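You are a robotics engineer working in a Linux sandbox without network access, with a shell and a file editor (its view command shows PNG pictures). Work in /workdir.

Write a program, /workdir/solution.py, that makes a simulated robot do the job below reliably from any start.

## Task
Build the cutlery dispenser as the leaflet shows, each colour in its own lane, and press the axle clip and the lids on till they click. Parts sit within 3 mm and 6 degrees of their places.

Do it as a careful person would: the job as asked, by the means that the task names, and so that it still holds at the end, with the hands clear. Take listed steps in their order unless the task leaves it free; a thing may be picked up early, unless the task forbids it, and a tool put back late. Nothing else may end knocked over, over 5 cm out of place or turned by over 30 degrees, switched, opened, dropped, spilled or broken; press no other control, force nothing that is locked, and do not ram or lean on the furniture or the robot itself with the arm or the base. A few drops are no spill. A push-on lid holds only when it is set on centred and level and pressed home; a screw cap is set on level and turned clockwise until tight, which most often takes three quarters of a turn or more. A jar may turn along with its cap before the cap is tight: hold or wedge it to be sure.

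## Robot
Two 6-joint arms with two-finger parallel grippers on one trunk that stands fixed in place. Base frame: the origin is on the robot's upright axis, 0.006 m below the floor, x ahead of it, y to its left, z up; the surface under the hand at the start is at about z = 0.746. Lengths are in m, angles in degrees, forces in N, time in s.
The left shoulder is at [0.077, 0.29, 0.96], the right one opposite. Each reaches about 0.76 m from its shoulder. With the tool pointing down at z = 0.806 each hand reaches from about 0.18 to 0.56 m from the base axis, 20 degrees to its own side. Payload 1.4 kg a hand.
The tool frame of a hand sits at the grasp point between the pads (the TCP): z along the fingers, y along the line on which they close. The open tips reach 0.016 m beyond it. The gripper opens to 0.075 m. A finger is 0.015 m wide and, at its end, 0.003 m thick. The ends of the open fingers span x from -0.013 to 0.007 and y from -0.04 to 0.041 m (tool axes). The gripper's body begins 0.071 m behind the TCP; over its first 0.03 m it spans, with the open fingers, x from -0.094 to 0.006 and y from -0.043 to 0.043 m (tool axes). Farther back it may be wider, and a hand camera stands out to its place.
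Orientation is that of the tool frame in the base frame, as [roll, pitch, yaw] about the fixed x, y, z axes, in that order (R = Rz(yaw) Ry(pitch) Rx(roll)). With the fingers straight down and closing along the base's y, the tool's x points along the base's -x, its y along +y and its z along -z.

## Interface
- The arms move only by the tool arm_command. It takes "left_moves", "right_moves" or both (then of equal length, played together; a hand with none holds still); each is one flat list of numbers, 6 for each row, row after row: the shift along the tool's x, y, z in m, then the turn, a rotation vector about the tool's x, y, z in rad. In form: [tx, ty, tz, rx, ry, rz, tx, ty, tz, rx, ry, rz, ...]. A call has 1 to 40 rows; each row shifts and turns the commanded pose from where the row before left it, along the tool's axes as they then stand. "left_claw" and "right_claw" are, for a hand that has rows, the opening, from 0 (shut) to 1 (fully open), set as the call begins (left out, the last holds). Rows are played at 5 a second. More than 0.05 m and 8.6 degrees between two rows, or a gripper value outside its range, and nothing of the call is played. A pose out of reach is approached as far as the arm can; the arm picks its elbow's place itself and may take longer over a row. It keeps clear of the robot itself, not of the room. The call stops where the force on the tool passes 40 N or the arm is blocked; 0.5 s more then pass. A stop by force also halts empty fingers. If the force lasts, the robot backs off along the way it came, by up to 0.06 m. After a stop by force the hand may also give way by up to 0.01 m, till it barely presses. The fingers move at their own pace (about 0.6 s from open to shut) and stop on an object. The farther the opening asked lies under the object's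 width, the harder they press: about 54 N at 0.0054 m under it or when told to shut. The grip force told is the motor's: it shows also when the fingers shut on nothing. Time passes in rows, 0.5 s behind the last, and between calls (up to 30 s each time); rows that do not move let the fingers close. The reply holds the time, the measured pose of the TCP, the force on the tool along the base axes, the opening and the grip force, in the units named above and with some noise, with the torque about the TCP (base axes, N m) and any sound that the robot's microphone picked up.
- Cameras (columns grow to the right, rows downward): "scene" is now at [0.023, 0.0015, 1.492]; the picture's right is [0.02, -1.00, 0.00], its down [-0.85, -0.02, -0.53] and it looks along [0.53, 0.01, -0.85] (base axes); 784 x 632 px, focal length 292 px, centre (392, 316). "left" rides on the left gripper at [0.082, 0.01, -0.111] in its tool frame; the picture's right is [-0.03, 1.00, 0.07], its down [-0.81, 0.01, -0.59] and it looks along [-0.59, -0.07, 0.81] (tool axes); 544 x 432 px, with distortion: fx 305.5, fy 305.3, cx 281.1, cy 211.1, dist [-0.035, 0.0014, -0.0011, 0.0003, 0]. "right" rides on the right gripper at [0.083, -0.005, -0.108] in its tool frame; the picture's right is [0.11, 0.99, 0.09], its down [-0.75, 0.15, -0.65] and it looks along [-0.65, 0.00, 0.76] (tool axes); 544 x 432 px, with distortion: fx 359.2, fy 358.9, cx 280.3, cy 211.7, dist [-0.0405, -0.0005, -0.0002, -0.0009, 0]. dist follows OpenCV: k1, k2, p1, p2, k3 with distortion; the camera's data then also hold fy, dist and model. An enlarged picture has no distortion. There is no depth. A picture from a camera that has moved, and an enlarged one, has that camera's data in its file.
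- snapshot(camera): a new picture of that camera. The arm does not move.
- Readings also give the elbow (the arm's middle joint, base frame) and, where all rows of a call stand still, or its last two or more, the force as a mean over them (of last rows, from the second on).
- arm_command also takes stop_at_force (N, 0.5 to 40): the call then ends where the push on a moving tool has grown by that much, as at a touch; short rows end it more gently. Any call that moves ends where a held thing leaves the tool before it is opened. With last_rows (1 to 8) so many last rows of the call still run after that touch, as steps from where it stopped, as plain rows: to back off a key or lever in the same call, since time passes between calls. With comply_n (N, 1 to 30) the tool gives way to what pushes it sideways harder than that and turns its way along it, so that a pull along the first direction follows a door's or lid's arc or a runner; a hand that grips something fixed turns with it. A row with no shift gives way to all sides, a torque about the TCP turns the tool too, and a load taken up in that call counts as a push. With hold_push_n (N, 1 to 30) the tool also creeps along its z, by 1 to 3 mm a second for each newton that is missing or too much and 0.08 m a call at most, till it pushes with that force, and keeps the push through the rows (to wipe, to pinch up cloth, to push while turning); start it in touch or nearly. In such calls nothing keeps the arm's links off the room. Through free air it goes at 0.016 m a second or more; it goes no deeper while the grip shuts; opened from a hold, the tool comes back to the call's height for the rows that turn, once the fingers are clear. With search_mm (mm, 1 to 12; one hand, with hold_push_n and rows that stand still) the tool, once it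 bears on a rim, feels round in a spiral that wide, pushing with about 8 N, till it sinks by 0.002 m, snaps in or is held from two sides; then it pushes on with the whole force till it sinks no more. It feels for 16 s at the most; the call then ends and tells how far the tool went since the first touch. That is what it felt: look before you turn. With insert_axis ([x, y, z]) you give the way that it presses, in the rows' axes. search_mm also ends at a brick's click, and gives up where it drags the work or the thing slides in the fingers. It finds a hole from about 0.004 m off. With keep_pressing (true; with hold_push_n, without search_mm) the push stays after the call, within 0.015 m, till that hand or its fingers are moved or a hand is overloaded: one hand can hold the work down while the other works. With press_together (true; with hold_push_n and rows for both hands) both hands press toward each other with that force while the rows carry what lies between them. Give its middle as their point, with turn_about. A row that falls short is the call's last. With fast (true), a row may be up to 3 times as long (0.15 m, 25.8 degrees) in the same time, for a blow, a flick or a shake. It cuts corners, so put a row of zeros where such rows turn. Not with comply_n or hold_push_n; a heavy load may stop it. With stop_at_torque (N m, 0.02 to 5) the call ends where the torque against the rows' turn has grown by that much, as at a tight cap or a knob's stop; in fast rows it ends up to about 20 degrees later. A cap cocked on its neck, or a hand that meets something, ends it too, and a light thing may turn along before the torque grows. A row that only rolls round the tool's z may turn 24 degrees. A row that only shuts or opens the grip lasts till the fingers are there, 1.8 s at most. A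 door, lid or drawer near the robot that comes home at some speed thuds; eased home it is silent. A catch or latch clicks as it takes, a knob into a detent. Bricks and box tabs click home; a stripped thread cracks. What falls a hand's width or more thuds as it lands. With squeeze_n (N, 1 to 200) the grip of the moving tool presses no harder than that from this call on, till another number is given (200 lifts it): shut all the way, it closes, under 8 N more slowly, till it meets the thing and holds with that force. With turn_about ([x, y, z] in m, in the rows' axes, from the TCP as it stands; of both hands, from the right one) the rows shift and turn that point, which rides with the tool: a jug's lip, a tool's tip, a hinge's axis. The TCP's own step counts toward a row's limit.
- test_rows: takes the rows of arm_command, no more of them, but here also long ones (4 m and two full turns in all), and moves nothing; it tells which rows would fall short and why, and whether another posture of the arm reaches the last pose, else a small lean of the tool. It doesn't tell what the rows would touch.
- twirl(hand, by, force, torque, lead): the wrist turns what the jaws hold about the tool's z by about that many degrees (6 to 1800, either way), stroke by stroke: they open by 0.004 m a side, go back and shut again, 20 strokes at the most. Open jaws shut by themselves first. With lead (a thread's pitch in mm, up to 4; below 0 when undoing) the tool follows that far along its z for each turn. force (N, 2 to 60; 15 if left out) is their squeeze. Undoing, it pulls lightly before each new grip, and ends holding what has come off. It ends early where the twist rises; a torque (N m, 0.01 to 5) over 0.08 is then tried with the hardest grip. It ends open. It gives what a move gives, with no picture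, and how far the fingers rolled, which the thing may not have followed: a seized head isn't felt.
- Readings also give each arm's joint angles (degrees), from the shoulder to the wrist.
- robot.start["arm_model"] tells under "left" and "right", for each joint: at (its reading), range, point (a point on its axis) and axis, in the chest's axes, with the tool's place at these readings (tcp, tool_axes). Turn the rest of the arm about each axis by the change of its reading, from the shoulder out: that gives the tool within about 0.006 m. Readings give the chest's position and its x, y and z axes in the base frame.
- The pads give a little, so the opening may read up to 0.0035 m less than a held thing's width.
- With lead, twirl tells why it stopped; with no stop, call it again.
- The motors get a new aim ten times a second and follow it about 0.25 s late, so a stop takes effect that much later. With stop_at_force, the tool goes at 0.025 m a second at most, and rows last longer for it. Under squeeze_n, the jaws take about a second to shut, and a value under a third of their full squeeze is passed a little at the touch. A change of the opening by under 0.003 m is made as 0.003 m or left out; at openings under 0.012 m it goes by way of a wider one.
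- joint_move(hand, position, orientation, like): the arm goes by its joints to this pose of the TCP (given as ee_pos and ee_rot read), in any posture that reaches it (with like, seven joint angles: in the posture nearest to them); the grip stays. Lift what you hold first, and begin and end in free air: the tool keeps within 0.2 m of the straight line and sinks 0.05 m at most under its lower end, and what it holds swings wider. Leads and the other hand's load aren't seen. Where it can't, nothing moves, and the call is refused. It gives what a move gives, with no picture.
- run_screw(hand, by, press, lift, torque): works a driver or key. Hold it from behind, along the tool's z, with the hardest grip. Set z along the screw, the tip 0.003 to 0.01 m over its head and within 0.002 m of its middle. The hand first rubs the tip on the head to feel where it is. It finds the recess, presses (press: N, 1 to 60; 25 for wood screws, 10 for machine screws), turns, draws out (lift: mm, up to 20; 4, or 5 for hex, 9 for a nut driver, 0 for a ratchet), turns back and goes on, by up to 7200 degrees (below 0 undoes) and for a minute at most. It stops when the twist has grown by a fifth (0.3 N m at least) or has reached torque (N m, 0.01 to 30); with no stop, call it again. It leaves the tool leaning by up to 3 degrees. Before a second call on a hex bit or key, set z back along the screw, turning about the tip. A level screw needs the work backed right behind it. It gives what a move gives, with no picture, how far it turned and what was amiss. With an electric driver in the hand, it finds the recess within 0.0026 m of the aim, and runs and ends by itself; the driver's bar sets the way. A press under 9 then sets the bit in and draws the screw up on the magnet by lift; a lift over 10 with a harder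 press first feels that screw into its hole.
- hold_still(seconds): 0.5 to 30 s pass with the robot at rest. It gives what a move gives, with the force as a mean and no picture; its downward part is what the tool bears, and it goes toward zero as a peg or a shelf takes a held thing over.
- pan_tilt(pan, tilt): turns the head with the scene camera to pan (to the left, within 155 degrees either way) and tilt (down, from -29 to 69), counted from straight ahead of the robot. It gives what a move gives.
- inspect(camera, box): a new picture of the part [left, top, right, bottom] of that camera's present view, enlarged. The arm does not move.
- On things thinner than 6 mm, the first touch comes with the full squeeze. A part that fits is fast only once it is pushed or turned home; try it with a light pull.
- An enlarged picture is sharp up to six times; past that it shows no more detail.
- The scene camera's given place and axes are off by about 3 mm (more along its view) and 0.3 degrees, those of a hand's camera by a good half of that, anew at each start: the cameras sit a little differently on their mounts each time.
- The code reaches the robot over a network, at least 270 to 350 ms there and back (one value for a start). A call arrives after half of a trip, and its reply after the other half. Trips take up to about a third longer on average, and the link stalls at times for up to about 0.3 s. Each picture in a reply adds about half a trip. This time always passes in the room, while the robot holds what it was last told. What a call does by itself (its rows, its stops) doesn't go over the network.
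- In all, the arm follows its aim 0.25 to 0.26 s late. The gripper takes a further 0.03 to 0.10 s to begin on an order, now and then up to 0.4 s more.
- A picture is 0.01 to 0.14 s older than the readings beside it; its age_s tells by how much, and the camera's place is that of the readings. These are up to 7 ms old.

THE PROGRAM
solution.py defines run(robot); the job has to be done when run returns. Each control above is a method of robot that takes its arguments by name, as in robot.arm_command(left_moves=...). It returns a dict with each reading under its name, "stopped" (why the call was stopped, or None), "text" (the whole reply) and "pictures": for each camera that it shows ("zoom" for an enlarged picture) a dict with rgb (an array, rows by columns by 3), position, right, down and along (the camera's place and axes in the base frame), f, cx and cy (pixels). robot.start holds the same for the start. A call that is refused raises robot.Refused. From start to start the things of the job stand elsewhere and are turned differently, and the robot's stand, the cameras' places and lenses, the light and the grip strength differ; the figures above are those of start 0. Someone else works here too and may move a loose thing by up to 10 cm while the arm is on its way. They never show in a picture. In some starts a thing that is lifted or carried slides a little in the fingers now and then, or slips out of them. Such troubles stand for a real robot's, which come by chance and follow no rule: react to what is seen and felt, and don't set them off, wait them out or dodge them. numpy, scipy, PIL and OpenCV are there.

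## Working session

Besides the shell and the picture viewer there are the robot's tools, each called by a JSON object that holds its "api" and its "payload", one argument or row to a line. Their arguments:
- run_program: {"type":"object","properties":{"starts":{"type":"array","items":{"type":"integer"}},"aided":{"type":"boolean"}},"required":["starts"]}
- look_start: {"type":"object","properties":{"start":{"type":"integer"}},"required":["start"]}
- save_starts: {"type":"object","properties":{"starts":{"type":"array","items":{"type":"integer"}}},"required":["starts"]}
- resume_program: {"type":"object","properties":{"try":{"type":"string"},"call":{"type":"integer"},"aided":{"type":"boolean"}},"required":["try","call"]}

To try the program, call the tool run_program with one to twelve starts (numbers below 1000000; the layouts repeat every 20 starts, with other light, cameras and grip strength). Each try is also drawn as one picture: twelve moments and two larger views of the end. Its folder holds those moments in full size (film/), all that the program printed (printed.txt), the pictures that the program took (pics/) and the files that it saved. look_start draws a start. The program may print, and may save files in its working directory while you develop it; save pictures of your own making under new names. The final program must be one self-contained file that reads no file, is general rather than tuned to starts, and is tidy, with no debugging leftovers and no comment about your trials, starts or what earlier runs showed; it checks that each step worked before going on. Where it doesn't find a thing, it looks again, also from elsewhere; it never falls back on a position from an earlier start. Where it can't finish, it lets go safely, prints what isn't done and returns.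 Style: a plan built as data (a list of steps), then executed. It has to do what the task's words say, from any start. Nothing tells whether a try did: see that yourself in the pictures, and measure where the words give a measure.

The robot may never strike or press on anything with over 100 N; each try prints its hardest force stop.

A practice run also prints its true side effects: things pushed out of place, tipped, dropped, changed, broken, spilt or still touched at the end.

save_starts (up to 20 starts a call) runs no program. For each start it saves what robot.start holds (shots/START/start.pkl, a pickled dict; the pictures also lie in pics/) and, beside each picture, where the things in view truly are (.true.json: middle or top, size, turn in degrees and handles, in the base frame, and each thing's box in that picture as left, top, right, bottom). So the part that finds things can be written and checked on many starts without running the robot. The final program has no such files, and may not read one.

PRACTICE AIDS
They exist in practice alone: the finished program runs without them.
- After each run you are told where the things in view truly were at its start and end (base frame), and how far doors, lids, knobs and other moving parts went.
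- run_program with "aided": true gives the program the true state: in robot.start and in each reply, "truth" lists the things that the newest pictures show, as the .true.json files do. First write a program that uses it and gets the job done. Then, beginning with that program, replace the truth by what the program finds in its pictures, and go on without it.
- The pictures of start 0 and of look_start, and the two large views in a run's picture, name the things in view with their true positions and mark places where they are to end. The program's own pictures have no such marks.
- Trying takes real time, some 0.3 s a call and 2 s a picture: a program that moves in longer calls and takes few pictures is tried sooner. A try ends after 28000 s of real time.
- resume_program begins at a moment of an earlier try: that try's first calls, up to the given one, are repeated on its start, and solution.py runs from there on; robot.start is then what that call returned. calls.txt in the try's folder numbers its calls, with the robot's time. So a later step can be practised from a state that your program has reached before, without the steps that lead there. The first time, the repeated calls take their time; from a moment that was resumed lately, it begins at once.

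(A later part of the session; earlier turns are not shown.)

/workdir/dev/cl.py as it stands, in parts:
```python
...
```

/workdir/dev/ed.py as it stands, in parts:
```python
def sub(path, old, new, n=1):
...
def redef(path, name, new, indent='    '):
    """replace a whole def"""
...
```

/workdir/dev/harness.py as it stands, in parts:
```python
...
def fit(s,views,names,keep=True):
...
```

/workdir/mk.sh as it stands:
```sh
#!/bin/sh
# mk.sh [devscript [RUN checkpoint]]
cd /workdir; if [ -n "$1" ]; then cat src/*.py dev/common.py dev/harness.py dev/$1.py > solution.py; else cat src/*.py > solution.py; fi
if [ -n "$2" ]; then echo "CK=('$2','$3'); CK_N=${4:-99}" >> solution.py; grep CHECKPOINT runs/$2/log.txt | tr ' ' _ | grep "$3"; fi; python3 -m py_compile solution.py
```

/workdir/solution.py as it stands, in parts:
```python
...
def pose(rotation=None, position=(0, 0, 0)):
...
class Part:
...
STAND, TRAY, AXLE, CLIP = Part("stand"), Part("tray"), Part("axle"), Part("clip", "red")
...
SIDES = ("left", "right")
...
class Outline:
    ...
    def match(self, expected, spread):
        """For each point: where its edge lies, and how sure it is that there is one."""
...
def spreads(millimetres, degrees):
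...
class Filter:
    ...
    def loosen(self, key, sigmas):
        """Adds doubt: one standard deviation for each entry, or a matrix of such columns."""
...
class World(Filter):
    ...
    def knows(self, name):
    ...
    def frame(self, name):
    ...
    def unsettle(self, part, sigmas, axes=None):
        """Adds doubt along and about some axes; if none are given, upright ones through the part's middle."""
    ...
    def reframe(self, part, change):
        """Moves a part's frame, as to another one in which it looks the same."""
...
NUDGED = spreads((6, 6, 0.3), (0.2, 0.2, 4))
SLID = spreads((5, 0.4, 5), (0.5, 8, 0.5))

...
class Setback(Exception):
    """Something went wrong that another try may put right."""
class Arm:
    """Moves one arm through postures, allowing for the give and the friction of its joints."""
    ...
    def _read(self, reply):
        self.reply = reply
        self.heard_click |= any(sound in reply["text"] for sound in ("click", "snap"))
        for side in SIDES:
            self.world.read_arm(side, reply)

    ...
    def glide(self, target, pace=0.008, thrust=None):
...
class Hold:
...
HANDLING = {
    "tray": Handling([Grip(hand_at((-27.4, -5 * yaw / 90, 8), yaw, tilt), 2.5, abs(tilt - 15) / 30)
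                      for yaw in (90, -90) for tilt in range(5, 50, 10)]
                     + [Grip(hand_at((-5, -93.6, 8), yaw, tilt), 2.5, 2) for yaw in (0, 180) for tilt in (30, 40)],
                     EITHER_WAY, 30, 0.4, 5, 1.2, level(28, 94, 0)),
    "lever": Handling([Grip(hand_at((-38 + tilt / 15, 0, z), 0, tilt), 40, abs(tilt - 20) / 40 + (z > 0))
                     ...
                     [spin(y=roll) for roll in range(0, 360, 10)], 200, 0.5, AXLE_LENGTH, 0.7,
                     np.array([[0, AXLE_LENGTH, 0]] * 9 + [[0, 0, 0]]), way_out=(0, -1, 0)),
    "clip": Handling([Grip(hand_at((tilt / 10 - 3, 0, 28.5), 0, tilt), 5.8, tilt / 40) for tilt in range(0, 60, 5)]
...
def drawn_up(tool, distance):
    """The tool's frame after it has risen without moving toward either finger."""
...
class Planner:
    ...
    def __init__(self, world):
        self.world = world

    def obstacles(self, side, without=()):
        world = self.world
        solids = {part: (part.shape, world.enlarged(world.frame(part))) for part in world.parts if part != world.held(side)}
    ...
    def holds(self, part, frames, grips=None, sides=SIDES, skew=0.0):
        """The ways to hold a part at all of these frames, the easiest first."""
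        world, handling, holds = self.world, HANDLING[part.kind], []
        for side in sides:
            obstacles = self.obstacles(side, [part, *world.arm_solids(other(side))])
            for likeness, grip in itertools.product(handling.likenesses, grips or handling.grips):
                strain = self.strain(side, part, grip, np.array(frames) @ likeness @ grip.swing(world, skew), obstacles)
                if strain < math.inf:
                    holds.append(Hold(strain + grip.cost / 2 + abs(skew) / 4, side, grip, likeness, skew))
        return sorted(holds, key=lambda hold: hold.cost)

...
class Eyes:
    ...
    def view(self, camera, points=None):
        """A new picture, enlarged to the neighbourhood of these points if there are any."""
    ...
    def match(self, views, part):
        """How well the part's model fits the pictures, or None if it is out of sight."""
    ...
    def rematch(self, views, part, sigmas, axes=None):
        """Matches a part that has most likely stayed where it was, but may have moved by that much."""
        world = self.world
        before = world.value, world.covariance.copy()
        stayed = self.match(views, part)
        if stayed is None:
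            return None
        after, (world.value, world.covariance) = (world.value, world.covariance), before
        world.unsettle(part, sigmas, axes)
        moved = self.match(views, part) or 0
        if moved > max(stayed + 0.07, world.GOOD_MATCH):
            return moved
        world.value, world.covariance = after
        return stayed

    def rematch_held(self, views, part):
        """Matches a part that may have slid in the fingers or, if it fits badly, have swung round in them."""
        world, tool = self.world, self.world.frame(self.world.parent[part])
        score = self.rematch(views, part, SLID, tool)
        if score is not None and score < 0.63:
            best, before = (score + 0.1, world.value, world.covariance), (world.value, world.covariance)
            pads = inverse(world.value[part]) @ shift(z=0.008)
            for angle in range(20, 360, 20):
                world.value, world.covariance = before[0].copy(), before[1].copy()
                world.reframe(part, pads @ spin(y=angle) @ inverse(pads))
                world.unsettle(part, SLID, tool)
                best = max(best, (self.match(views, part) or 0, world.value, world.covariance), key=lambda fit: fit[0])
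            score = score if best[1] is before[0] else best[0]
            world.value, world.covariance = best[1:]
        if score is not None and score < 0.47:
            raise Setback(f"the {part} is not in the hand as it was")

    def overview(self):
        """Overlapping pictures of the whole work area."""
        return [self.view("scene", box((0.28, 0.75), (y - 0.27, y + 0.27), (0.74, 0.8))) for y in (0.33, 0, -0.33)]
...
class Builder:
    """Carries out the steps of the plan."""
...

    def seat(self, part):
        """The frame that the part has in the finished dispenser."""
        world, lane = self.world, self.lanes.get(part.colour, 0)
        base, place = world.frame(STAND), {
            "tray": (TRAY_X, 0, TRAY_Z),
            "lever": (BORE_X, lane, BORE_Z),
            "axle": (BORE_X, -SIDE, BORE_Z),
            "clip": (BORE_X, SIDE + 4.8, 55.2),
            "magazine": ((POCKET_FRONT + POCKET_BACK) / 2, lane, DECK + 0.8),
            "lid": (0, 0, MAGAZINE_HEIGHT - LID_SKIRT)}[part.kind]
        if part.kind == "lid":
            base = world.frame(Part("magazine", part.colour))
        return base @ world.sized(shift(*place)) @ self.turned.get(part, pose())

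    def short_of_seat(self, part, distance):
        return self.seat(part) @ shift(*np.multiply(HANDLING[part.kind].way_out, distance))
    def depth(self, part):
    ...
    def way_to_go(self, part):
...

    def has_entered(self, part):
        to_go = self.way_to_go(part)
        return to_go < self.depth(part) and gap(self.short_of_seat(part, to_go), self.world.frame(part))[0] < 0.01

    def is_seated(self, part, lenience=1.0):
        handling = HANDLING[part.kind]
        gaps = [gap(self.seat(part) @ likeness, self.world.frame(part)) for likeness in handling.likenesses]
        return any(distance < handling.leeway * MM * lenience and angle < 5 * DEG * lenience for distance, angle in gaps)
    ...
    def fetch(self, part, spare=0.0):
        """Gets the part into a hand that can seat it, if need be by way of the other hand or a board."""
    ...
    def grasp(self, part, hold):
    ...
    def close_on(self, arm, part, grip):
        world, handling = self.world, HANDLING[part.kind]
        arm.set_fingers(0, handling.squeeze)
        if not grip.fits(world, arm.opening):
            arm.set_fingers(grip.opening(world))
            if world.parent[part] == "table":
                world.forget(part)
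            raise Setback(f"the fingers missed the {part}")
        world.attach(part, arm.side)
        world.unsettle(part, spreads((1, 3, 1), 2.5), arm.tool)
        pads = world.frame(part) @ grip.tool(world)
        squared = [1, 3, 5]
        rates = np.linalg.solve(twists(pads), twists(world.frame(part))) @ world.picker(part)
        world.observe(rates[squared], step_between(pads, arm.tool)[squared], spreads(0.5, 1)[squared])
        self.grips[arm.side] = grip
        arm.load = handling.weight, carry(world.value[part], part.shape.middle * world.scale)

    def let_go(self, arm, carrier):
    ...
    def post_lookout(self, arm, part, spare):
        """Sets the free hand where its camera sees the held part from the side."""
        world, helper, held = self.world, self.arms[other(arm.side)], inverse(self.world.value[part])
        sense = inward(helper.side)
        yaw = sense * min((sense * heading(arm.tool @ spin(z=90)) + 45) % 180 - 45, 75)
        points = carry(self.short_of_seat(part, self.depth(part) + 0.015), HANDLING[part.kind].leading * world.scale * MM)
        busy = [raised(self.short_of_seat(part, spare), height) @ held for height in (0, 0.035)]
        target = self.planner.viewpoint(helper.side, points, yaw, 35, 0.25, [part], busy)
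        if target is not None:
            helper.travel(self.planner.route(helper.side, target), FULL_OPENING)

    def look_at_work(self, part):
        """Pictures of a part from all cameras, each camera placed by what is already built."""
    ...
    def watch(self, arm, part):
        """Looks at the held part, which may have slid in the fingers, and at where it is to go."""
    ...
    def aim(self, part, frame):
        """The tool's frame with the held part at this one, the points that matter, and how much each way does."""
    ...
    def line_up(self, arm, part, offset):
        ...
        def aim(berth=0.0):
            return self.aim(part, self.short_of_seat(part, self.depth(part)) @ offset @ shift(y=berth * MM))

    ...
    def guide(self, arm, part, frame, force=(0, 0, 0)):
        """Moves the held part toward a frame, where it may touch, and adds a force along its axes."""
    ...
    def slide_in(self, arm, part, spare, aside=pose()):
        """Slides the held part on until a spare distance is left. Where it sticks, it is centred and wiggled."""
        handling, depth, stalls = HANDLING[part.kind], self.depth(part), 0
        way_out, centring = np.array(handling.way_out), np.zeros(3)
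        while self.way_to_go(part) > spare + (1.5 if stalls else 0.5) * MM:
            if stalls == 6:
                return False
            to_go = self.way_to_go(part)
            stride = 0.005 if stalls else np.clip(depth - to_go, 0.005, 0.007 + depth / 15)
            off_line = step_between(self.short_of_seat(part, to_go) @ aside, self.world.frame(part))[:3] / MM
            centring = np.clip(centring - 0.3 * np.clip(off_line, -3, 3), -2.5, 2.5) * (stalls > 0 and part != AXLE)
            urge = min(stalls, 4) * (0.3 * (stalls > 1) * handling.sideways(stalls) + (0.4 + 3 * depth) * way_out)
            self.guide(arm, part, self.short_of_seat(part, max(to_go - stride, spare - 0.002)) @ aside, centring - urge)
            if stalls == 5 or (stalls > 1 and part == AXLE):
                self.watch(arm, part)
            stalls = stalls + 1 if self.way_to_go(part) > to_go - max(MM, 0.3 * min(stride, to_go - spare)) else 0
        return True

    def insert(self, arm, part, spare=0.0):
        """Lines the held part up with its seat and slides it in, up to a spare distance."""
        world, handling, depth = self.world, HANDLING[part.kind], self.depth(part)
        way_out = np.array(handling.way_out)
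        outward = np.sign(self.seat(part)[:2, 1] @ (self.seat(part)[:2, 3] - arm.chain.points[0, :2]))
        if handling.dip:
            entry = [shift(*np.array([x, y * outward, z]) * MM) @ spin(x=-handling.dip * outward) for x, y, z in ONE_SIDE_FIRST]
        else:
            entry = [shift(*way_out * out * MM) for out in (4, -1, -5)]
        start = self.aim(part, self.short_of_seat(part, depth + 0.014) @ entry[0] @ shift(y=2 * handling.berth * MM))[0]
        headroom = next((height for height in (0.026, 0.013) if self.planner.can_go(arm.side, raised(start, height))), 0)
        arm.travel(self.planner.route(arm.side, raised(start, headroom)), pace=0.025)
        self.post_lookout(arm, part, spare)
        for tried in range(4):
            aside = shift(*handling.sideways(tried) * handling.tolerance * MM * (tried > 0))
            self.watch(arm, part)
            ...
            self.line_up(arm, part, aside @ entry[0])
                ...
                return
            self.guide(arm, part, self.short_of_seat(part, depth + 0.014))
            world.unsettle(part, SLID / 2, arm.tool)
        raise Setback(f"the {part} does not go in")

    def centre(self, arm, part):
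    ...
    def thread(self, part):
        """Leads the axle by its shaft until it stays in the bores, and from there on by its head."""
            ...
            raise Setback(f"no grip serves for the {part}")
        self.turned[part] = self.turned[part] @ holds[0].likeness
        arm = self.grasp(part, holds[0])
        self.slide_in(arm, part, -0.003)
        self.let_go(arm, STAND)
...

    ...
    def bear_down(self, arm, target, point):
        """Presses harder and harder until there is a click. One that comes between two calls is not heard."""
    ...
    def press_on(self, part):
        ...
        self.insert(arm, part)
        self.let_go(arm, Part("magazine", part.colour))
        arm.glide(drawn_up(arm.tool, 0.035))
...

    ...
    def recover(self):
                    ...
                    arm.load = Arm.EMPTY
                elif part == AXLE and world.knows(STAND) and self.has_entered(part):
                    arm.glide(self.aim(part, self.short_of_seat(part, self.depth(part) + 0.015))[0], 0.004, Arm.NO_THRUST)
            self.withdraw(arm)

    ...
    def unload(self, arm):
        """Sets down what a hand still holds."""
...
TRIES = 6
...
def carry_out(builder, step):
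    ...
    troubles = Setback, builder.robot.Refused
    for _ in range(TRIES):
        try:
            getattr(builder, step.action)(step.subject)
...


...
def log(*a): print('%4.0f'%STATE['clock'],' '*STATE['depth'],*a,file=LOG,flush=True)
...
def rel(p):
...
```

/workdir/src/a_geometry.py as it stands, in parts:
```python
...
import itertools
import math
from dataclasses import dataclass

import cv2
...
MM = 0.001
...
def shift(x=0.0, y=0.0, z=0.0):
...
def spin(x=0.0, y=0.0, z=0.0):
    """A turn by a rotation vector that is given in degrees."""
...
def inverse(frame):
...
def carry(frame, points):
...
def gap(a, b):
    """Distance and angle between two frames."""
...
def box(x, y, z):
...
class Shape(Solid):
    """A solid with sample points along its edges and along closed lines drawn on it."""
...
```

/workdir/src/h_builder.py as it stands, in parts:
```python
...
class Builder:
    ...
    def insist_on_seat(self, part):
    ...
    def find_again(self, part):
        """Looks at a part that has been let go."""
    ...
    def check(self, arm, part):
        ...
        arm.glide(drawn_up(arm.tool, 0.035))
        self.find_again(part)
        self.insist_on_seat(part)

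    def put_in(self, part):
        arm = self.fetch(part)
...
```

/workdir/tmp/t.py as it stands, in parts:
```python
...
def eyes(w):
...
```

```bash
cd /workdir && sed -n 1,104p src/b_models.py; python3 dev/cl.py 033 034
```

```text
# ---------------------------------------------------------------- the kit
# Millimetres at the kit's nominal size. The stand's x runs to its back, from the lever slots' rear wall.

COLOURS = ("green", "orange", "blue")
LANES = (66.1, 0.0, -66.1)
FRONT, SIDE, DECK, TOP = -33.6, 105.0, 56.0, 77.7
BORE_X, BORE_Z = -9.55, 65.0
POCKET_FRONT, POCKET_BACK = 14.9, 192.5
TRAY_X, TRAY_Z = -65.7, 7.2
MAGAZINE_HEIGHT, LID_HEIGHT, LID_SKIRT, CLIP_HEIGHT, AXLE_LENGTH = 109.4, 15.1, 8.0, 42.0, 227.5


def lane_label(lane):
    """The coloured frame on the stand's front that tells a lane's colour."""
    return rectangle([FRONT], (lane - 23.3, lane + 23.3), (30.7, 53.9))


def stand_shape():
    def between_lanes(half):
        borders = [-SIDE] + [lane + sign * half for lane in LANES[::-1] for sign in (-1, 1)] + [SIDE]
        return zip(borders[::2], borders[1::2])

    wide, walls, rim = (-SIDE, SIDE), (DECK, TOP), (TRAY_Z, 12.2)
    boss = [(0, DECK), (0, TOP), (-17.2, TOP), (FRONT, 64.7), (FRONT, DECK)]
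    pieces = [box((FRONT, 198), wide, (0, DECK)), box((0, POCKET_FRONT), wide, walls),
              box((POCKET_BACK, 198), wide, walls), box((-25.4, 6.5), (SIDE, 124), (39.4, 55.1)),
              box((-101.5, FRONT), wide, (0, TRAY_Z)), box((-101.5, -97.8), wide, rim),
              box((-97.8, FRONT), (97, SIDE), rim), box((-97.8, FRONT), (-97, -SIDE), rim)]
    pieces += [box((POCKET_FRONT, POCKET_BACK), y, walls) for y in between_lanes(22.8)]
    pieces += [prism(boss, y) for y in between_lanes(20.6)]
    pieces += [box((FRONT, -18.9), (lane - 20.6, lane + 20.6), (DECK, 64.5)) for lane in LANES]
    return Shape(pieces, [lane_label(lane) for lane in LANES] + [ring(3.4, y, BORE_X, BORE_Z) for y in wide])


def lever_shape():
    wide = (-20, 20)
    hub = prism(rounded(8.7, 8.7, 3.2, 0)[:, :2], wide)
    return Shape([hub, box((-37.3, -8), wide, (0.2, 6.6)), box((-42.5, -37.3), wide, (0.2, 25))], spacing=1)


def magazine_shape():
    body = np.vstack([level(85.4, 19.6, 0), level(87.7, 21.9, 3), level(87.7, 21.9, MAGAZINE_HEIGHT)])
    windows = [rectangle((-49.7, 49.7), [y], (31.5, 88.1)) for y in (-21.9, 21.9)]
    return Shape([body], [level(86, 20.2, MAGAZINE_HEIGHT)] + windows)


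def clip_shape():
    thick = (-2.9, 2.9)
    prong = np.array([(2.5, 12.8), (10.55, 12.8), (9.1, 0), (3.8, 0), (2.5, 1.4)])
    flank = np.array([(10.55, 12.8), (10.9, 16), (10.9, CLIP_HEIGHT)])
    return Shape([prism(prong, thick), prism(prong * [-1, 1], thick), prism([*flank, *flank * [-1, 1]], thick)], spacing=1)


SHAPES = {
    "stand": stand_shape(),
    "lever": lever_shape(),
    "magazine": magazine_shape(),
    "lid": Shape([box((-90.7, 90.7), (-24.8, 24.8), (0, LID_HEIGHT))], spacing=1.5),
    "tray": Shape([np.vstack([rounded(27.9, 94.1, 3.3, 0), rounded(28.9, 95.1, 3.3, 22)])], spacing=1.5),
    "axle": Shape([rod((-16, 8.7), (0, 8.7)), rod((0, 3), (211, 3)), rod((211, 2), (220, 2)),
                   rod((220, 3), (223.5, 3), (AXLE_LENGTH, 1.2))], spacing=1),
    "clip": clip_shape(),
}

# How high each kind's origin lies over the table as the kit is laid out.
LAID_OUT = {"stand": 0, "lever": 17.2, "magazine": 7.8, "lid": 8.0, "tray": 8.0, "axle": 24.8, "clip": 7.9}

# The ways in which each kind can lie by itself.
FACES = {
    "stand": [],
    "tray": [pose(), spin(y=90)],
    "lever": [spin(y=-13), spin(y=159), spin(x=90), spin(x=-90), spin(y=-90)],
    "axle": [spin(x=-1.5)],
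    "clip": [pose(), spin(x=90), spin(y=90)],
    "magazine": [pose(), spin(x=90), spin(y=90)],
    "lid": [pose(), spin(x=90)],
}

# The rests that stay on the boards when a part is taken.
RESTS = {
    "axle": Shape([box((-12, 12), (y - 6, y + 6), (-17, 5)) for y in (40, 182)]),
    "clip": Shape([box((-13, 13), (sign * 3.3, sign * 13), (0, 14)) for sign in (-1, 1)]),
}


@dataclass(frozen=True)
class Part:
    kind: str
    colour: str = "plain"

    def __str__(self):
        return f"{self.colour} {self.kind}" if self.colour in COLOURS else self.kind

    @property
    def shape(self):
        return SHAPES[self.kind]


STAND, TRAY, AXLE, CLIP = Part("stand"), Part("tray"), Part("axle"), Part("clip", "red")
LEVERS, MAGAZINES, LIDS = ([Part(kind, colour) for colour in COLOURS] for kind in ("lever", "magazine", "lid"))
AXLE_HEAD = AXLE.shape.pieces[0].mean(0)
KIT = [STAND, *LIDS, *MAGAZINES, *LEVERS, TRAY, AXLE, CLIP]
41 l face ax ['-1.']  0(-1.2 0.4 10.8) 0(0.2 -0.2 8.4) 0(0.3 -0.0 4.0) SNAP 4(-1.5 0.3 -1.0) 0(-0.6 -0.1 -0.1)
45 l face ax ['-0.1']  0(-0.2 0.3 8.8) 0(0.6 -0.5 2.3) 4(0.0 -0.5 2.0) SNAP 9(-1.2 -0.2 -2.2)
46 r face ax ['0.']  0(0.1 -0.5 8.4) 0(0.4 -0.4 2.1) 4(-0.9 1.5 2.1) 9(-2.2 1.8 -0.5) SNAP 14(-4.0 -0.5 -6.6)
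47 r face ax ['-0.3']  0(-0.4 -0.7 10.0) 0(-0.9 0.3 7.1) 0(-0.1 1.7 5.0) 0(0.5 -0.3 1.8) 4(0.2 -0.5 0.4) SNAP 9(-0.9 -0.9 -1.0)
49 l face ax ['-0.1']  0(-0.9 -0.0 3.2) 0(-0.2 0.3 9.7) SNAP 0(-0.9 -0.0 -0.2) 0(-1.1 -0.1 -0.5)
51 r face ax ['-0.3']  0(0.7 0.5 7.6) 0(1.6 1.0 7.4) 0(1.9 0.7 7.0) 1(2.1 0.4 6.7) SNAP
57 r face ax ['1.3']  0(-0.1 -0.3 9.5) 0(0.3 0.2 10.0) 0(1.8 1.4 9.8) 0(1.2 0.8 9.0) 1(1.7 -0.7 7.9) 0(-0.1 -0.2 1.0) 4(-0.4 -1.2 -0.3) SNAP 9(-1.1 -1.8 -2.6)
56 r face ax ['-1.1']  0(1.0 1.0 8.3) 0(1.5 1.3 7.7) 1(1.3 1.1 7.2) 2(0.9 0.5 6.8) 0(0.9 0.5 8.8) 1(0.7 0.5 8.1) 2(0.5 0.5 7.7)
60 r edge ax ['-0.9']  0(0.1 1.1 7.3) 0(0.6 1.0 6.8) 1(0.4 0.8 6.0) 1(0.1 0.8 5.8) 0(0.7 0.4 8.6) 1(0.2 0.7 7.9) 2(-0.0 0.9 7.3)
62 r face ax ['0.']  0(0.5 0.1 9.2) 0(1.4 0.8 6.7) SNAP 0(-0.3 -0.3 -0.5) 0(-0.2 -0.2 -0.9)
64 l face ax ['0.']  0(0.3 -0.5 10.7) 0(1.5 -0.1 6.9) 0(0.7 -1.0 4.1) 0(0.8 -0.6 2.1) 4(-0.2 -0.1 1.8) 9(-1.1 0.5 0.3) SNAP 14(-2.3 1.1 -1.5)
70 l face ax ['-0.5']  0(0.5 -0.3 8.7) 0(0.6 -0.2 5.2) 0(0.0 0.1 1.5) 4(-0.6 0.1 1.3) SNAP 9(-1.9 0.7 -1.4)
73 l face ax ['-0.5']  0(-0.6 0.4 10.1) 0(2.7 -0.6 9.1) 0(0.3 -0.4 3.4) 4(0.4 0.4 1.0) SNAP 9(-0.3 -0.2 -1.3)
74 r face ax ['0.2']  0(-0.3 -0.9 4.6) 0(1.1 1.0 5.0) 1(0.1 -0.0 1.1) SNAP 9(-1.4 1.0 -0.4)
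75 r face ax ['-0.1']  0(0.9 0.8 9.0) 0(-0.3 0.0 4.0) 4(-0.6 -0.0 2.3) 9(-1.8 -0.8 -0.7) SNAP 14(-3.3 -2.2 -4.0)
```

```bash
cd /workdir && cat dev/ed.py; grep -h -o "heard[^']*'" runs/034*/log.txt | sort | uniq -c | head; grep -n "heard" dev/*.py | head -5; ls dev
```

```text
def sub(path, old, new, n=1):
    import glob
    path=glob.glob('/workdir/src/'+path+'_*.py')[0] if len(path)==1 else path
    s=open(path).read(); assert s.count(old)>=1,(path,old); assert n==0 or s.count(old)==n,(path,old,s.count(old)); open(path,'w').write(s.replace(old,new))
def redef(path, name, new, indent='    '):
    """replace a whole def"""
    import glob,re
    path=glob.glob('/workdir/src/'+path+'_*.py')[0] if len(path)==1 else path
    s=open(path).read(); m=list(re.finditer(r'^%sdef %s\(.*\n(?:(?:%s[ ]+.*)?\n)*'%(indent,name,indent),s,re.M)); assert len(m)==1,(name,len(m))
    old=m[0].group(0); tail=old[len(old.rstrip('\n')):]
    open(path,'w').write(s[:m[0].start()]+(new.strip('\n')+tail if new else '')+s[m[0].end():])
     32 heard: snap'
dev/harness.py:92:    for a in b.arms.values(): a.robot=robot; a.heard_click=False
dev/pk.py:10:                if 'heard: snap' in x: snap=True
F.json
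am.py
am2.py
am3.py
ax.py
ba.pkl
ba.py
ba2.py
base.py
bp.py
cl.py
clip1.py
common.py
crop.py
e1.py
e2.py
e3.py
e4.py
e5.py
ed.py
fing.py
fr.py
fr2.py
fric.py
harness.py
hue.py
keep.py
lib.py
mont.py
mv.py
mv2.py
p4.py
pk.py
pnp.pkl
pr.py
probe.py
r1.py
r2.py
s1.py
shapes.py
si.py
t1.py
t2.py
try1.py
v1.py
v2.py
ws.py
x.py
x2.py
x3.py
```

```bash
cd /workdir && cat dev/harness.py | cut -c1-220; grep -h -E "pop|thud" runs/03[2-4]*/log.txt | cut -c1-200 | head -8
```

```text
import pickle,time,sys,os,traceback
np.set_printoptions(precision=2,suppress=True,linewidth=200)
LOG=open('log.txt','w'); STATE=dict(clock=0,calls=0,pic=0,depth=0,truth=None,view=None)
def log(*a): print('%4.0f'%STATE['clock'],' '*STATE['depth'],*a,file=LOG,flush=True)
class Tap:
    def __init__(s,r): s.r=r; s.start=r.start; s.Refused=r.Refused
    def __getattr__(s,n):
        if n.startswith('__'): raise AttributeError(n)
        def f(**k):
            STATE['calls']+=1
            r=getattr(s.r,n)(**k); STATE['clock']=r.get('clock',STATE['clock'])
            if r.get('truth') and r.get('pictures') and k.get('camera')=='scene': STATE['truth']=r['truth']
            odd=[l for l in r['text'].split('\n') if n in('arm_command','joint_move','hold_still') and not l.startswith(('clock','left_','right_','chest','head','left joints','right joints','stops so far'))]
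            if odd: log('TEXT',odd,r['stopped'])
            return r
        return f
    def __reduce__(s): return (type(None),())
def short(a):
    if isinstance(a,Arm): return a.side
    if isinstance(a,Hold): return '%s %.1f %s'%(a.side,a.cost,short(a.grip))
    if isinstance(a,Grip): return 'grip(%s z%s c%.1f)'%(a.corner[:3,3].round(0),a.corner[:3,2].round(2),a.cost)
    if isinstance(a,np.ndarray) and a.shape==(4,4): return str((a[:3,3]*1000).round(0))
    if isinstance(a,list): return '[..]'
    return '%.4f'%a if isinstance(a,float) else str(a)
def trace(cls,name,after=None):
    g=getattr(cls,name,None)
    if g is None: return
    def f(s,*a,**k):
        if not after: log(name,*map(short,a))
        STATE['depth']+=1
        try: r=g(s,*a,**k)
        finally: STATE['depth']-=1
        if after: after(s,r,*a,**k)
        return r
    setattr(cls,name,f)
U=np.r_[[MM]*3,[DEG]*3]
def rel(p):
    b=STATE['b']
    try: return (step_between(b.seat(p),b.world.frame(p))/U).round(1)
    except Exception: return ''
def a_follow(s,r,postures,opening=None,thrust=None):
    p=s.world.held(s.side)
    log('mv',s.side[0],len(postures),'' if thrust is None else 'T%.0f'%np.linalg.norm(thrust[0]),'err',((postures[-1]-s.angles)/DEG).round(1),'F',np.round(s.reply[s.side+'_contact_force']),rel(p) if p else '')
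def a_push(s,r,target,force,point,**k):
    p=s.world.held(s.side)
    log('push',s.side[0],force,'F',s.reply[s.side+'_contact_force'],'tip',(carry(s.tool,point)/MM).round(1),'rot',(step_between(target,s.tool)/U)[3:].round(1),rel(p) if p else '')
MOVES=[]
_follow=Arm.follow
def follow(s,postures,opening=None,thrust=None):
    free=thrust is None; q0,a0,b0,c0=s.angles.copy(),s.aim.copy(),s.extra_friction.copy(),s.bias.copy(); _follow(s,postures,opening,thrust)
    MOVES.append((s.side,free,q0,a0,np.array(postures),s.aim.copy(),s.angles.copy(),b0,c0))
Arm.follow=follow
OPEN={}
def flush(keep=0):
    for n in sorted(OPEN)[:max(len(OPEN)-keep,0)]:
        v,O=OPEN.pop(n); cv2.imwrite('v/%03d.jpg'%n,draw(v,O.values()),[1,88])
def a_view(s,v,*a,**k):
    flush(2); STATE['pic']+=1; v.n=STATE['pic']; OPEN[v.n]=v,{}
    pickle.dump((v.camera,v.given,v.focal,v.centre,cv2.imencode('.png',v.rgb,[16,1])[1]),open('v/%03d.view'%v.n,'wb'))
_fit=World.fit
def fit(s,views,names,keep=True):
    if not keep: return _fit(s,views,names,keep)
    view=views[0]; view.k=getattr(view,'k',-1)+1; pickle.dump((names,s),open('v/%03d_%d.pkl'%(view.n,view.k),'wb'))
    cam=view.camera+' camera'; before={n:inverse(s.frame(cam))@s.frame(n) for n in names}
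    r=_fit(s,views,names,keep); t=[]; S=STATE['sight']
    for n,sc in r.items():
        d,a=gap(before[n],inverse(s.frame(cam))@s.frame(n))
        t.append('%s %.2f'%(str(n)[:9],sc)+(' (%s) d%.1f a%.1f'%(' '.join('%s%.2f/%d'%(x.outline.view.camera[0],x.outline.match(0,.5)[1].mean(),len(x.outline)) for x in S if x.name==n),d/MM,a/DEG) if not t else ''))
    if r:
        for x in S:
            if x.outline.view.n in OPEN: OPEN[x.outline.view.n][1][x.name]=x.outline
    if t and not(STATE.get("quiet") and min(r.values())>.6 and d<.004): log("fit #%d"%view.n,', '.join(t[:3]))
    return r
trace(World,'_sightings',lambda s,r,*a:STATE.update(sight=r))
World.fit=fit
for n in [k for k,v in vars(Builder).items() if callable(v) and k not in('__init__','seat','short_of_seat','depth','way_to_go','is_seated','watch','look_at_work','guide','aim','seating','present_hold','pick_up','ways_to_
trace(Builder,'watch',lambda s,r,arm,p,*a,**k:log('watch',rel(p),'sd',(s.world.doubt(p,STAND)/U).round(1)))
def a_seated(s,r,p,**k):
    t=''
    if STATE['truth']:
        B,_=truth_frames(STATE['truth'])
        if p in B and STAND in B: t='true %s'%(step_between(B[STAND]@inverse(s.world.frame(STAND))@s.seat(p),B[p])/U).round(1)
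    log('SEATED',p,r,rel(p),t)
trace(Builder,'is_seated',a_seated)
trace(Arm,'follow',a_follow); trace(Arm,'push',a_push); trace(Eyes,'view',a_view)
trace(Arm,'settle',lambda s,r,*a,**k:log('settled %.2f'%(r/MM)))
trace(Arm,'set_fingers',lambda s,r,*a,**k:log('fingers',a,s.opening,s.reply[s.side+'_gripper_force']))
def checkpoint(b,name):
    b._calls=STATE['calls']; flush(); pickle.dump(MOVES,open('moves.pkl','wb')); pickle.dump(b,open('ck_%s.pkl'%name.replace(' ','_'),'wb')); log('CHECKPOINT',name,'call',STATE['calls'])
def restore(robot,path):
    b=pickle.load(open(path,'rb')); b.robot=b.eyes.robot=robot; STATE['calls']=getattr(b,'_calls',355)
    for a in b.arms.values(): a.robot=robot; a.heard_click=False
    if not hasattr(b.world,'first_places'):
        w0=pickle.load(open(os.path.dirname(path)+'/ck_put_in_tray.pkl','rb')).world; b.world.first_places={p:w0.value[p] for p in w0.parts}
    return b
import types; _m=types.ModuleType('sol'); sys.modules['sol']=_m
for _c in (Builder,World,Arm,Eyes,Planner,Part,Grip,Chain,View): _c.__module__='sol'; setattr(_m,_c.__name__,_c)
_stock=Builder.take_stock
def take_stock(s,*a):
    STATE['quiet']=1
    try: _stock(s,*a)
    finally: STATE['quiet']=0
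Builder.take_stock=take_stock
trace(Builder,'find_again',lambda s,r,p:log('found',p,rel(p)))
```

```bash
cd /workdir && grep -h -o -E "TEXT.*" runs/*/log.txt | cut -c1-110 | sed -E 's/[0-9.]+/N/g' | sort | uniq -c | sort -rn | head -14; grep -n "not in('__init__'" dev/harness.py | cut -c200-
```

```text
    100 TEXT ['heard: snap'] None
      7 TEXT ["left hand out of reach, approached as far as the arm can: row N (row N: the arm would meet the robot's 
      6 TEXT ['heard: snap', 'stops so far: N'] None
      4 TEXT ["left hand out of reach, approached as far as the arm can: row N (row N: the arm can't take that pose fr
      2 TEXT ['stops so far: N', 'stopped in row N (right hand): the arm was blocked (hand on something outside); the 
      2 TEXT ['stopped in row N (right hand): the held thing left the tool; the commanded pose is now the measured one
      1 TEXT ['stops so far: N, the hardest at N N', "stopped in row N (left hand): the force on the tool passed its
      1 TEXT ['stops so far: N', 'stopped in row N (right hand): the arm was blocked; the commanded pose is now the me
      1 TEXT ['stopped in row N (left hand): the held thing left the tool; the commanded pose is now the measured one'
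      1 TEXT ['left hand out of reach, approached as far as the arm can: row N (row N: joint N at its end (N is at t
      1 TEXT ['heard: thud', 'stopped in row N (left hand): the held thing left the tool; the commanded pose is now th
      1 TEXT ['heard: snap', 'stopped in row N (right hand): the arm was blocked (hand on something outside); the comm
      1 TEXT ['heard: pop'] None
      1 TEXT ["right hand out of reach, approached as far as the arm can: row N (row N: the arm can't take that pose f
old','pick_up','ways_to_hold','seek','unload','has_entered','insist_on_seat','find_again','withdraw','park','line_up','ways_to_seat','ways_to_take')]: trace(Builder,n)
```

```bash
cd /workdir && head -20 src/a_geometry.py && cat > tmp/e1.py <<'EOF'
exec(open('dev/ed.py').read())
sub('a','import math\n','import math\nimport re\n')
sub('e','''        self.heard_click |= any(sound in reply["text"] for sound in ("click", "snap"))
''','''        for sound in re.findall(r"\\b(click|snap|pop)\\b", reply["text"]):
            self.heard_click = sound != "pop"
''')
sub('b','''RESTS = {
''','''RESTS = {
    "lever": Shape([box((-42, -24), (-17, 17), (-9, 0.2))]),
''')
# variety
sub('f','''        self.world = world

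    def obstacles''','''        self.world = world
        self.whim = 0.0  # the share of chance in a hold's cost, so that a new try does not repeat a failed one

    def obstacles''')
sub('f','''                    holds.append(Hold(strain + grip.cost / 2 + abs(skew) / 4, side, grip, likeness, skew))''',
'''                    cost = strain + grip.cost / 2 + abs(skew) / 4 + world.rng.uniform(0, self.whim)
                    holds.append(Hold(cost, side, grip, likeness, skew))''')
sub('i','''    for _ in range(TRIES):
''','''    for tried in range(TRIES):
        builder.planner.whim = 1.5 * tried
''')
# looks
sub('g','''        world.unsettle(part, sigmas, axes)
        moved =''','''        world.unsettle(part, sigmas, axes)
        if world.parent[part] in SIDES:
            world.loosen((world.parent[part], "drift"), 3 * world.DRIFT)
        moved =''')
redef('g','rematch_held','''
    def rematch_held(self, views, part):
        """Matches a part that may have slid in the fingers or, if it fits badly, have swung round in them."""
        world, side = self.world, self.world.parent[part]
        score = self.rematch(views, part, SLID, world.frame(side))
        own = [view for view in views if view.camera == side]
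        if score is None or score > 0.63 or world.fit(own, [part], keep=False).get(part, 0) > 0.72:
            return
        before = world.value, world.covariance
        best, pads = (max(score + 0.1, 0.68), *before), inverse(world.value[part]) @ shift(z=0.008)
        for angle in range(20, 360, 20):
            world.value, world.covariance = before[0].copy(), before[1].copy()
            world.reframe(part, pads @ spin(y=angle) @ inverse(pads))
            world.unsettle(part, SLID, world.frame(side))
            best = max(best, (self.match(views, part) or 0, world.value, world.covariance), key=lambda fit: fit[0])
        world.value, world.covariance = best[1:]
        if world.value is before[0] and score < 0.47:
            raise Setback(f"the {part} is not in the hand as it was")
''')
# clip
sub('d','''SLID = spreads''','''ENDWISE = spreads((0, 6, 0), 0)
SLID = spreads''')
sub('h','SIDE + 4.8','SIDE + 4.5')
sub('h','''            base = world.frame(Part("magazine", part.colour))
''','''            base = world.frame(Part("magazine", part.colour))
        elif part == CLIP and world.knows(AXLE):
            base = base @ shift(y=-0.7 * np.clip(self.way_to_go(AXLE), 0, 1.5 * MM))
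''')
sub('h','''        self.grips[arm.side] = grip
''','''        self.grips[arm.side], arm.heard_click = grip, False
''')
sub('h','''self.aim(part, self.short_of_seat(part, self.depth(part)) @ offset @ shift(y=berth * MM))''',
 '''self.aim(part, shift(y=berth * MM) @ self.short_of_seat(part, self.depth(part)) @ offset)''')
sub('h','''self.short_of_seat(part, depth + 0.014) @ entry[0] @ shift(y=2 * handling.berth * MM))[0]''',
 '''shift(y=2 * handling.berth * MM) @ self.short_of_seat(part, depth + 0.014) @ entry[0])[0]''')
sub('h','''self.depth(part) + 0.015), HANDLING[part.kind].leading''','''self.depth(part) + 0.005), HANDLING[part.kind].leading''')
sub('h','''        while self.way_to_go(part) > spare + (1.5 if stalls else 0.5) * MM:''','''        while self.way_to_go(part) > spare + (1.5 if stalls else 0.5) * MM and not arm.heard_click:''')
sub('h','''            self.guide(arm, part, self.short_of_seat(part, depth + 0.014))
            world.unsettle(part, SLID / 2, arm.tool)
        raise Setback(f"the {part} does not go in")
''','''            self.back_out(arm, part)
        raise Setback(f"the {part} does not go in")

    def back_out(self, arm, part):
        """Draws the held part out of its seat. The clip first drags the axle, on which it bears, back home."""
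        world, clear = self.world, shift(y=HANDLING[part.kind].berth * MM)
        if part == CLIP and world.knows(AXLE):
            self.guide(arm, part, clear @ world.frame(part), (0, 0, -2))
            world.unsettle(AXLE, ENDWISE / 4, self.seat(AXLE))
        self.guide(arm, part, clear @ self.short_of_seat(part, self.depth(part) + 0.014))
        world.unsettle(part, SLID / 2, arm.tool)
''')
sub('h','''        world, handling, depth = self.world, HANDLING[part.kind], self.depth(part)
        way_out = np.array(handling.way_out)
        outward''','''        handling, depth = HANDLING[part.kind], self.depth(part)
        way_out = np.array(handling.way_out)
        outward''')
sub('h','''                elif part == AXLE and world.knows(STAND) and self.has_entered(part):
                    arm.glide(self.aim(part, self.short_of_seat(part, self.depth(part) + 0.015))[0], 0.004, Arm.NO_THRUST)
''','''                elif self.has_entered(part):
                    self.back_out(arm, part)
''')
redef('h','has_entered','''
    def has_entered(self, part):
        if not self.world.knows(self.bearer(part)):
            return False
        to_go = self.way_to_go(part)
        return to_go < self.depth(part) and gap(self.short_of_seat(part, to_go), self.world.frame(part))[0] < 0.01
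''')
sub('h','''    def seat(self, part):''','''    @staticmethod
    def bearer(part):
        return Part("magazine", part.colour) if part.kind == "lid" else STAND

    def seat(self, part):''')
sub('h','''base, place = world.frame(STAND), {''','''base, place = world.frame(self.bearer(part)), {''')
sub('h','''        if part.kind == "lid":
            base = world.frame(Part("magazine", part.colour))
        elif part == CLIP''','''        if part == CLIP''')
sub('h','''self.let_go(arm, Part("magazine", part.colour))''','''self.let_go(arm, self.bearer(part))''')
redef('h','snap_on','''
    def holds_fast(self, arm, part):
        """Tries the held part with a light pull."""
        before = self.way_to_go(part)
        for _ in range(2):
            self.guide(arm, part, self.short_of_seat(part, before + 0.008))
        return self.way_to_go(part) < before + 0.004

    def snap_on(self, part):
        """Presses the clip on with the hand that holds it."""
        if self.world.knows(AXLE):
            self.eyes.rematch(self.look_at_work(AXLE), AXLE, ENDWISE, self.seat(AXLE))
        if not self.world.knows(AXLE) or self.way_to_go(AXLE) > 2.5 * MM:
            self.thread(AXLE)
        arm = self.fetch(part)
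        try:
            self.insert(arm, part)
        except Setback:
            if not arm.heard_click:
                raise
        held = self.world.value[part]
        self.bear_down(arm, self.seat(part) @ inverse(held), carry(held, [0, 0, 0.01]))
        if not arm.heard_click and not self.holds_fast(arm, part):
            raise Setback(f"the {part} has not clicked")
        self.let_go(arm, STAND)
        arm.glide(drawn_up(arm.tool, 0.035))
''')
sub('h','''        self.turned[part] = self.turned[part] @ holds[0].likeness
        arm = self.grasp(part, holds[0])
''','''        hold = min(holds, key=lambda hold: hold.cost + 10 * bool(world.held(hold.side)))
        self.unload(self.arms[hold.side])
        self.turned[part] = self.turned[part] @ hold.likeness
        arm = self.grasp(part, hold)
''')
sub('f','way_out=(0, -1, 0)),','leeway=2.7, way_out=(0, -1, 0)),')
sub('/workdir/dev/harness.py',"'has_entered',","'has_entered','bearer',")
sub('/workdir/dev/harness.py',"    for a in b.arms.values(): a.robot","    b.planner.whim=0\n    for a in b.arms.values(): a.robot")
EOF
python3 tmp/e1.py && ./mk.sh try1 && python3 -c "import ast;ast.parse(open('solution.py').read())"
```

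```text
"""Builds the cutlery dispenser: tray, levers, axle, clip, magazines, lids.

The arms' readings are off by degrees, so every move is steered by sight: the edges of solid
models of the parts are matched with the pictures, and one Kalman filter turns the matches into
the parts' poses, the kit's size and the errors of the arms and cameras.
"""
import contextlib
import functools
import itertools
import math
from dataclasses import dataclass

import cv2
import numpy as np
from scipy.spatial import ConvexHull
from scipy.spatial.transform import Rotation

cv2.setNumThreads(1)

MM = 0.001
```

```bash
cd /workdir && cat > tmp/e1.py <<'EOF'
exec(open('dev/ed.py').read())
sub('h','''        if self.world.knows(AXLE):
            self.eyes.rematch(self.look_at_work(AXLE)''','''        if self.world.parent.get(part) == STAND:
            return
        if self.world.knows(AXLE):
            self.eyes.rematch(self.look_at_work(AXLE)''')
sub('h','''        self.find_again(part)
        if not arm.heard_click:
            self.insist_on_seat(part)
''','''        if arm.heard_click:
            world.reframe(part, inverse(world.frame(part)) @ self.seat(part))
            world.unsettle(part, spreads(1, 0.5))
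        else:
            self.find_again(part)
            self.insist_on_seat(part)
''')
sub('h','''                elif self.has_entered(part):
''','''                elif arm.heard_click:
                    self.let_go(arm, self.bearer(part))
                elif self.has_entered(part):
''')
EOF
python3 tmp/e1.py && ./mk.sh try1 && sed -n '/def press_on/,/def withdraw/p' src/h_builder.py | tail -42
```

```text
        self.let_go(arm, self.bearer(part))
        arm.glide(drawn_up(arm.tool, 0.035))
        self.find_again(part)
        holds = planner.holds(part, self.seating(part, 0)[:2], PRESSES)
        if not holds:
            raise Setback(f"no hand reaches the {part}")
        hold = min(holds, key=lambda hold: hold.cost + (hold.side != arm.side))
        arm, tool = self.arms[hold.side], hold.likeness @ hold.grip.tool(world)
        self.park(self.arms[other(arm.side)])
        arm.travel(planner.route(arm.side, raised(world.frame(part), 0.025) @ tool))
        arm.set_fingers(0.022)
        self.find_again(part)
        arm.glide(raised(world.frame(part), 0.003) @ tool)
        arm.heard_click = False
        self.bear_down(arm, self.seat(part) @ tool, FINGER_CORNER)
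        arm.glide(drawn_up(arm.tool, 0.035))
        if arm.heard_click:
            world.reframe(part, inverse(world.frame(part)) @ self.seat(part))
            world.unsettle(part, spreads(1, 0.5))
        else:
            self.find_again(part)
            self.insist_on_seat(part)

    # ---- when things go wrong

    def recover(self):
        """Brings both hands clear of the work, with what they still hold."""
        world = self.world
        for arm in self.arms.values():
            part = world.held(arm.side)
            if part:
                arm.set_fingers(0, HANDLING[part.kind].squeeze)
                if not self.grips[arm.side].fits(world, arm.opening):
                    world.forget(part)
                    arm.load = Arm.EMPTY
                elif arm.heard_click:
                    self.let_go(arm, self.bearer(part))
                elif self.has_entered(part):
                    self.back_out(arm, part)
            self.withdraw(arm)

    def withdraw(self, arm):
```

```bash
cd /workdir && ./mk.sh try1 034_start56 snap_on_clip 1
```

```text
_543__CHECKPOINT_snap_on_clip_call_292
```

{"api": "resume_program", "payload": {
  "try": "034_start56",
  "call": 292
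}}

```text
start 56: the program ran to its end; ended at 620 s after 38 calls; force stops 0; side effects: none; picture: runs/035_start56/film.png
truly, at the start (base frame, m): dispenser stand middle [0.584, -0.013, 0.785], turned -96.0 degrees; catch tray middle [0.358, -0.262, 0.766], turned 87.0 degrees; green lever middle [0.402, 0.209, 0.772], turned -92.0 degrees; green magazine middle [0.559, 0.183, 0.808], turned -91.0 degrees; orange lever middle [0.413, 0.281, 0.772], turned -114.0 degrees; orange magazine middle [0.572, 0.333, 0.808], turned 81.0 degrees; blue lever middle [0.409, 0.347, 0.772], turned -108.0 degrees; blue magazine middle [0.56, 0.245, 0.808], turned 85.0 degrees; lever axle middle [0.418, -0.292, 0.772], turned 177.0 degrees; green magazine lid middle [0.528, -0.292, 0.763], turned 82.0 degrees; orange magazine lid middle [0.544, -0.218, 0.763], turned -93.0 degrees; blue magazine lid middle [0.527, -0.368, 0.763], turned 78.0 degrees; axle clip middle [0.374, -0.382, 0.776], turned 93.0 degrees; axle board middle [0.478, -0.295, 0.76], turned -93.0 degrees; magazine board middle [0.514, 0.27, 0.756], turned -96.0 degrees
truly, at the end (base frame, m): dispenser stand middle [0.584, -0.013, 0.785], turned -96.0 degrees; catch tray middle [0.476, -0.011, 0.765], turned -96.0 degrees; green lever middle [0.518, 0.047, 0.818], turned -95.0 degrees; green magazine middle [0.563, 0.184, 0.808], turned -92.0 degrees; orange lever middle [0.512, -0.015, 0.818], turned -95.0 degrees; orange magazine middle [0.579, 0.332, 0.808], turned 79.0 degrees; blue lever middle [0.505, -0.078, 0.818], turned -95.0 degrees; blue magazine middle [0.566, 0.245, 0.808], turned 84.0 degrees; lever axle middle [0.527, -0.017, 0.81], turned 174.0 degrees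; green magazine lid middle [0.528, -0.292, 0.763], turned 82.0 degrees; orange magazine lid middle [0.544, -0.218, 0.763], turned -93.0 degrees; blue magazine lid middle [0.527, -0.368, 0.763], turned 78.0 degrees; axle clip middle [0.538, 0.087, 0.822], turned 84.0 degrees; magazine board middle [0.52, 0.272, 0.756], turned -98.0 degrees; axle board middle [0.479, -0.295, 0.76], turned -93.0 degrees; cutlery dispenser leaflet middle [0.873, -0.145, 0.88], turned -93.0 degrees
```

```bash
cd /workdir && ./lg 035_start56 540 625 | cut -c1-150 | grep -v "fit #" | tail -32
```

```text
 574 mv r 2 T0 F [-1 0 -3] [-115.1 -484.6 -35.2 -0.4 -0.7 9.3]
 575 mv r 2 T0 F [0 0 -2] [-115.2 -484.7 -22.9 -0.4 -1 9.3]
 577 mv r 3 T0 F [0 0 -2] [-117.7 -483.3 -3.8 0 -0.2 9.2]
 577 insert right clip
 587 mv r 36 F [-4 -5 -1] [-2.7 10.1 56.1 0.5 0.2 0.2]
 587 post_lookout right clip 0.0000
 592 mv l 14 F [-5 0 -2] 
 592 watch [0.6 12.9 54.2 1.1 -0.4 0.4] sd [1 0.5 0.7 0.6 1.9 0.9]
 596 mv r 8 F [-2 -1 1] [-4.1 1.4 11.1 -0.8 0.6 0.2]
 596 watch [-4 -0.6 10.9 -1 0.6 0] sd [0.8 0.3 0.5 0.5 1.8 0.8]
 600 mv r 2 F [0 0 -2] [-2.3 0.2 13.3 -0.7 0.1 -0.2]
 601 mv r 2 F [2 3 -1] [0.3 0.3 16.1 -0.6 -0.7 -0.7]
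 601 settled 0.47
 601 watch [-0.2 -0.6 15.1 -0.8 -0.7 -0.8] sd [0.8 0.3 0.5 0.5 1.7 0.7]
 604 mv r 2 T0 F [-3 -2 1] [0.2 -0.5 9.7 -0.8 -0.7 -1]
 606 mv r 2 T0 F [-2 -2 1] [0.6 0.7 5.4 -0.1 -0.7 -1.6]
 606 slide_in right clip 0.0035 [0 0 0]
 608 mv r 2 T0 F [-4 -4 0] [0.4 -0.1 1.3 -0.3 -0.6 -1.9]
 608 bear_down right [532 92 841] [0.02 0 0.02]
 610 mv r 3 T4 F [5 5 2] [0.4 0.8 0.6 0.6 -0.2 -0.4]
 610 push r [0 0 -4] F [5.3, 5.1, 2.5] tip [539.1 91.6 809.8] rot [0 -0.2 0.7] [0.4 0.8 0.6 0.6 -0.2 -0.4]
 612 mv r 3 T9 F [-3 -2 10] [-0.3 -0.5 -1.6 -0.2 0.1 0]
 612 push r [0 0 -9] F [-3.0, -2.3, 10.4] tip [538.4 90.5 807.6] rot [0.2 0.1 -0.1] [-0.3 -0.5 -1.6 -0.2 0.1 0]
 614 TEXT ['heard: snap'] None
 614 mv r 3 T14 F [4 3 11] [-0.4 -0.9 -3.3 0.1 0.1 0.1]
 614 push r [0 0 -14] F [3.9, 3.0, 10.7] tip [538.2 90.2 805.9] rot [-0.2 0.1 0] [-0.4 -0.9 -3.3 0.1 0.1 0.1]
 616 mv r 6 T0 F [0 1 -2] [1.2 1.4 0.6 0.8 -0.4 0]
 616 push r [0 0 0] F [0.1, 1.0, -2.2] tip [540 92.1 809.8] rot [-0.3 -0.4 0.6] [1.2 1.4 0.6 0.8 -0.4 0]
 616 let_go right stand
 617 fingers (np.float64(0.017539583816179344),) 0.017 0.0
 620 mv r 5 F [0 0 -3] 
 620 CHECKPOINT end call 330
```

```bash
cd /workdir && ./mk.sh try1 034_start56 snap_on_clip 1 && cat >> solution.py <<'EOF'

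DY=[3.0,0]
_seat=Builder.seat
Builder.seat=lambda s,p:(shift(y=DY[0]*MM) if p==CLIP else pose())@_seat(s,p)
_bo=Builder.back_out
def bo(s,arm,p):
    if DY[0]:
        s.guide(arm,p,shift(y=-0.003)@s.world.frame(p),(0,0,-2)); DY[0]=0
        s.world.unsettle(AXLE, ENDWISE / 2, s.seat(AXLE)); s.look_at_work(AXLE); s.watch(arm,p); s.eyes.match(s.look_at_work(AXLE),AXLE); log('AXLE pushed',rel(AXLE))
    _bo(s,arm,p); s.watch(arm,p); log('AXLE by watch',rel(AXLE)); s.eyes.match(s.look_at_work(AXLE),AXLE); log('AXLE after',rel(AXLE))
Builder.back_out=bo
_rd=Arm._read
def rd(s,r): _rd(s,r); s.heard_click=False
Arm._read=rd
EOF
```

```text
_543__CHECKPOINT_snap_on_clip_call_292
```

{"api": "resume_program", "payload": {
  "try": "034_start56",
  "call": 292
}}

```text
start 56: the program ran to its end; ended at 694 s after 93 calls; force stops 0; side effects: none; picture: runs/036_start56/film.png
truly, at the start (base frame, m): dispenser stand middle [0.584, -0.013, 0.785], turned -96.0 degrees; catch tray middle [0.358, -0.262, 0.766], turned 87.0 degrees; green lever middle [0.402, 0.209, 0.772], turned -92.0 degrees; green magazine middle [0.559, 0.183, 0.808], turned -91.0 degrees; orange lever middle [0.413, 0.281, 0.772], turned -114.0 degrees; orange magazine middle [0.572, 0.333, 0.808], turned 81.0 degrees; blue lever middle [0.409, 0.347, 0.772], turned -108.0 degrees; blue magazine middle [0.56, 0.245, 0.808], turned 85.0 degrees; lever axle middle [0.418, -0.292, 0.772], turned 177.0 degrees; green magazine lid middle [0.528, -0.292, 0.763], turned 82.0 degrees; orange magazine lid middle [0.544, -0.218, 0.763], turned -93.0 degrees; blue magazine lid middle [0.527, -0.368, 0.763], turned 78.0 degrees; axle clip middle [0.374, -0.382, 0.776], turned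 93.0 degrees; axle board middle [0.478, -0.295, 0.76], turned -93.0 degrees; magazine board middle [0.514, 0.27, 0.756], turned -96.0 degrees
truly, at the end (base frame, m): dispenser stand middle [0.583, -0.014, 0.785], turned -95.0 degrees; catch tray middle [0.475, -0.012, 0.765], turned -95.0 degrees; green lever middle [0.517, 0.046, 0.818], turned -95.0 degrees; green magazine middle [0.563, 0.184, 0.808], turned -92.0 degrees; orange lever middle [0.511, -0.016, 0.818], turned -95.0 degrees; orange magazine middle [0.579, 0.332, 0.808], turned 79.0 degrees; blue lever middle [0.505, -0.079, 0.818], turned -95.0 degrees; blue magazine middle [0.566, 0.245, 0.808], turned 84.0 degrees; lever axle middle [0.528, -0.017, 0.81], turned 174.0 degrees; green magazine lid middle [0.528, -0.292, 0.763], turned 82.0 degrees; orange magazine lid middle [0.544, -0.218, 0.763], turned -93.0 degrees; blue magazine lid middle [0.527, -0.368, 0.763], turned 78.0 degrees; axle clip middle [0.537, 0.087, 0.822], turned 83.0 degrees; magazine board middle [0.52, 0.272, 0.756], turned -98.0 degrees; axle board middle [0.479, -0.295, 0.76], turned -93.0 degrees; cutlery dispenser leaflet middle [0.873, -0.145, 0.88], turned -93.0 degrees
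```

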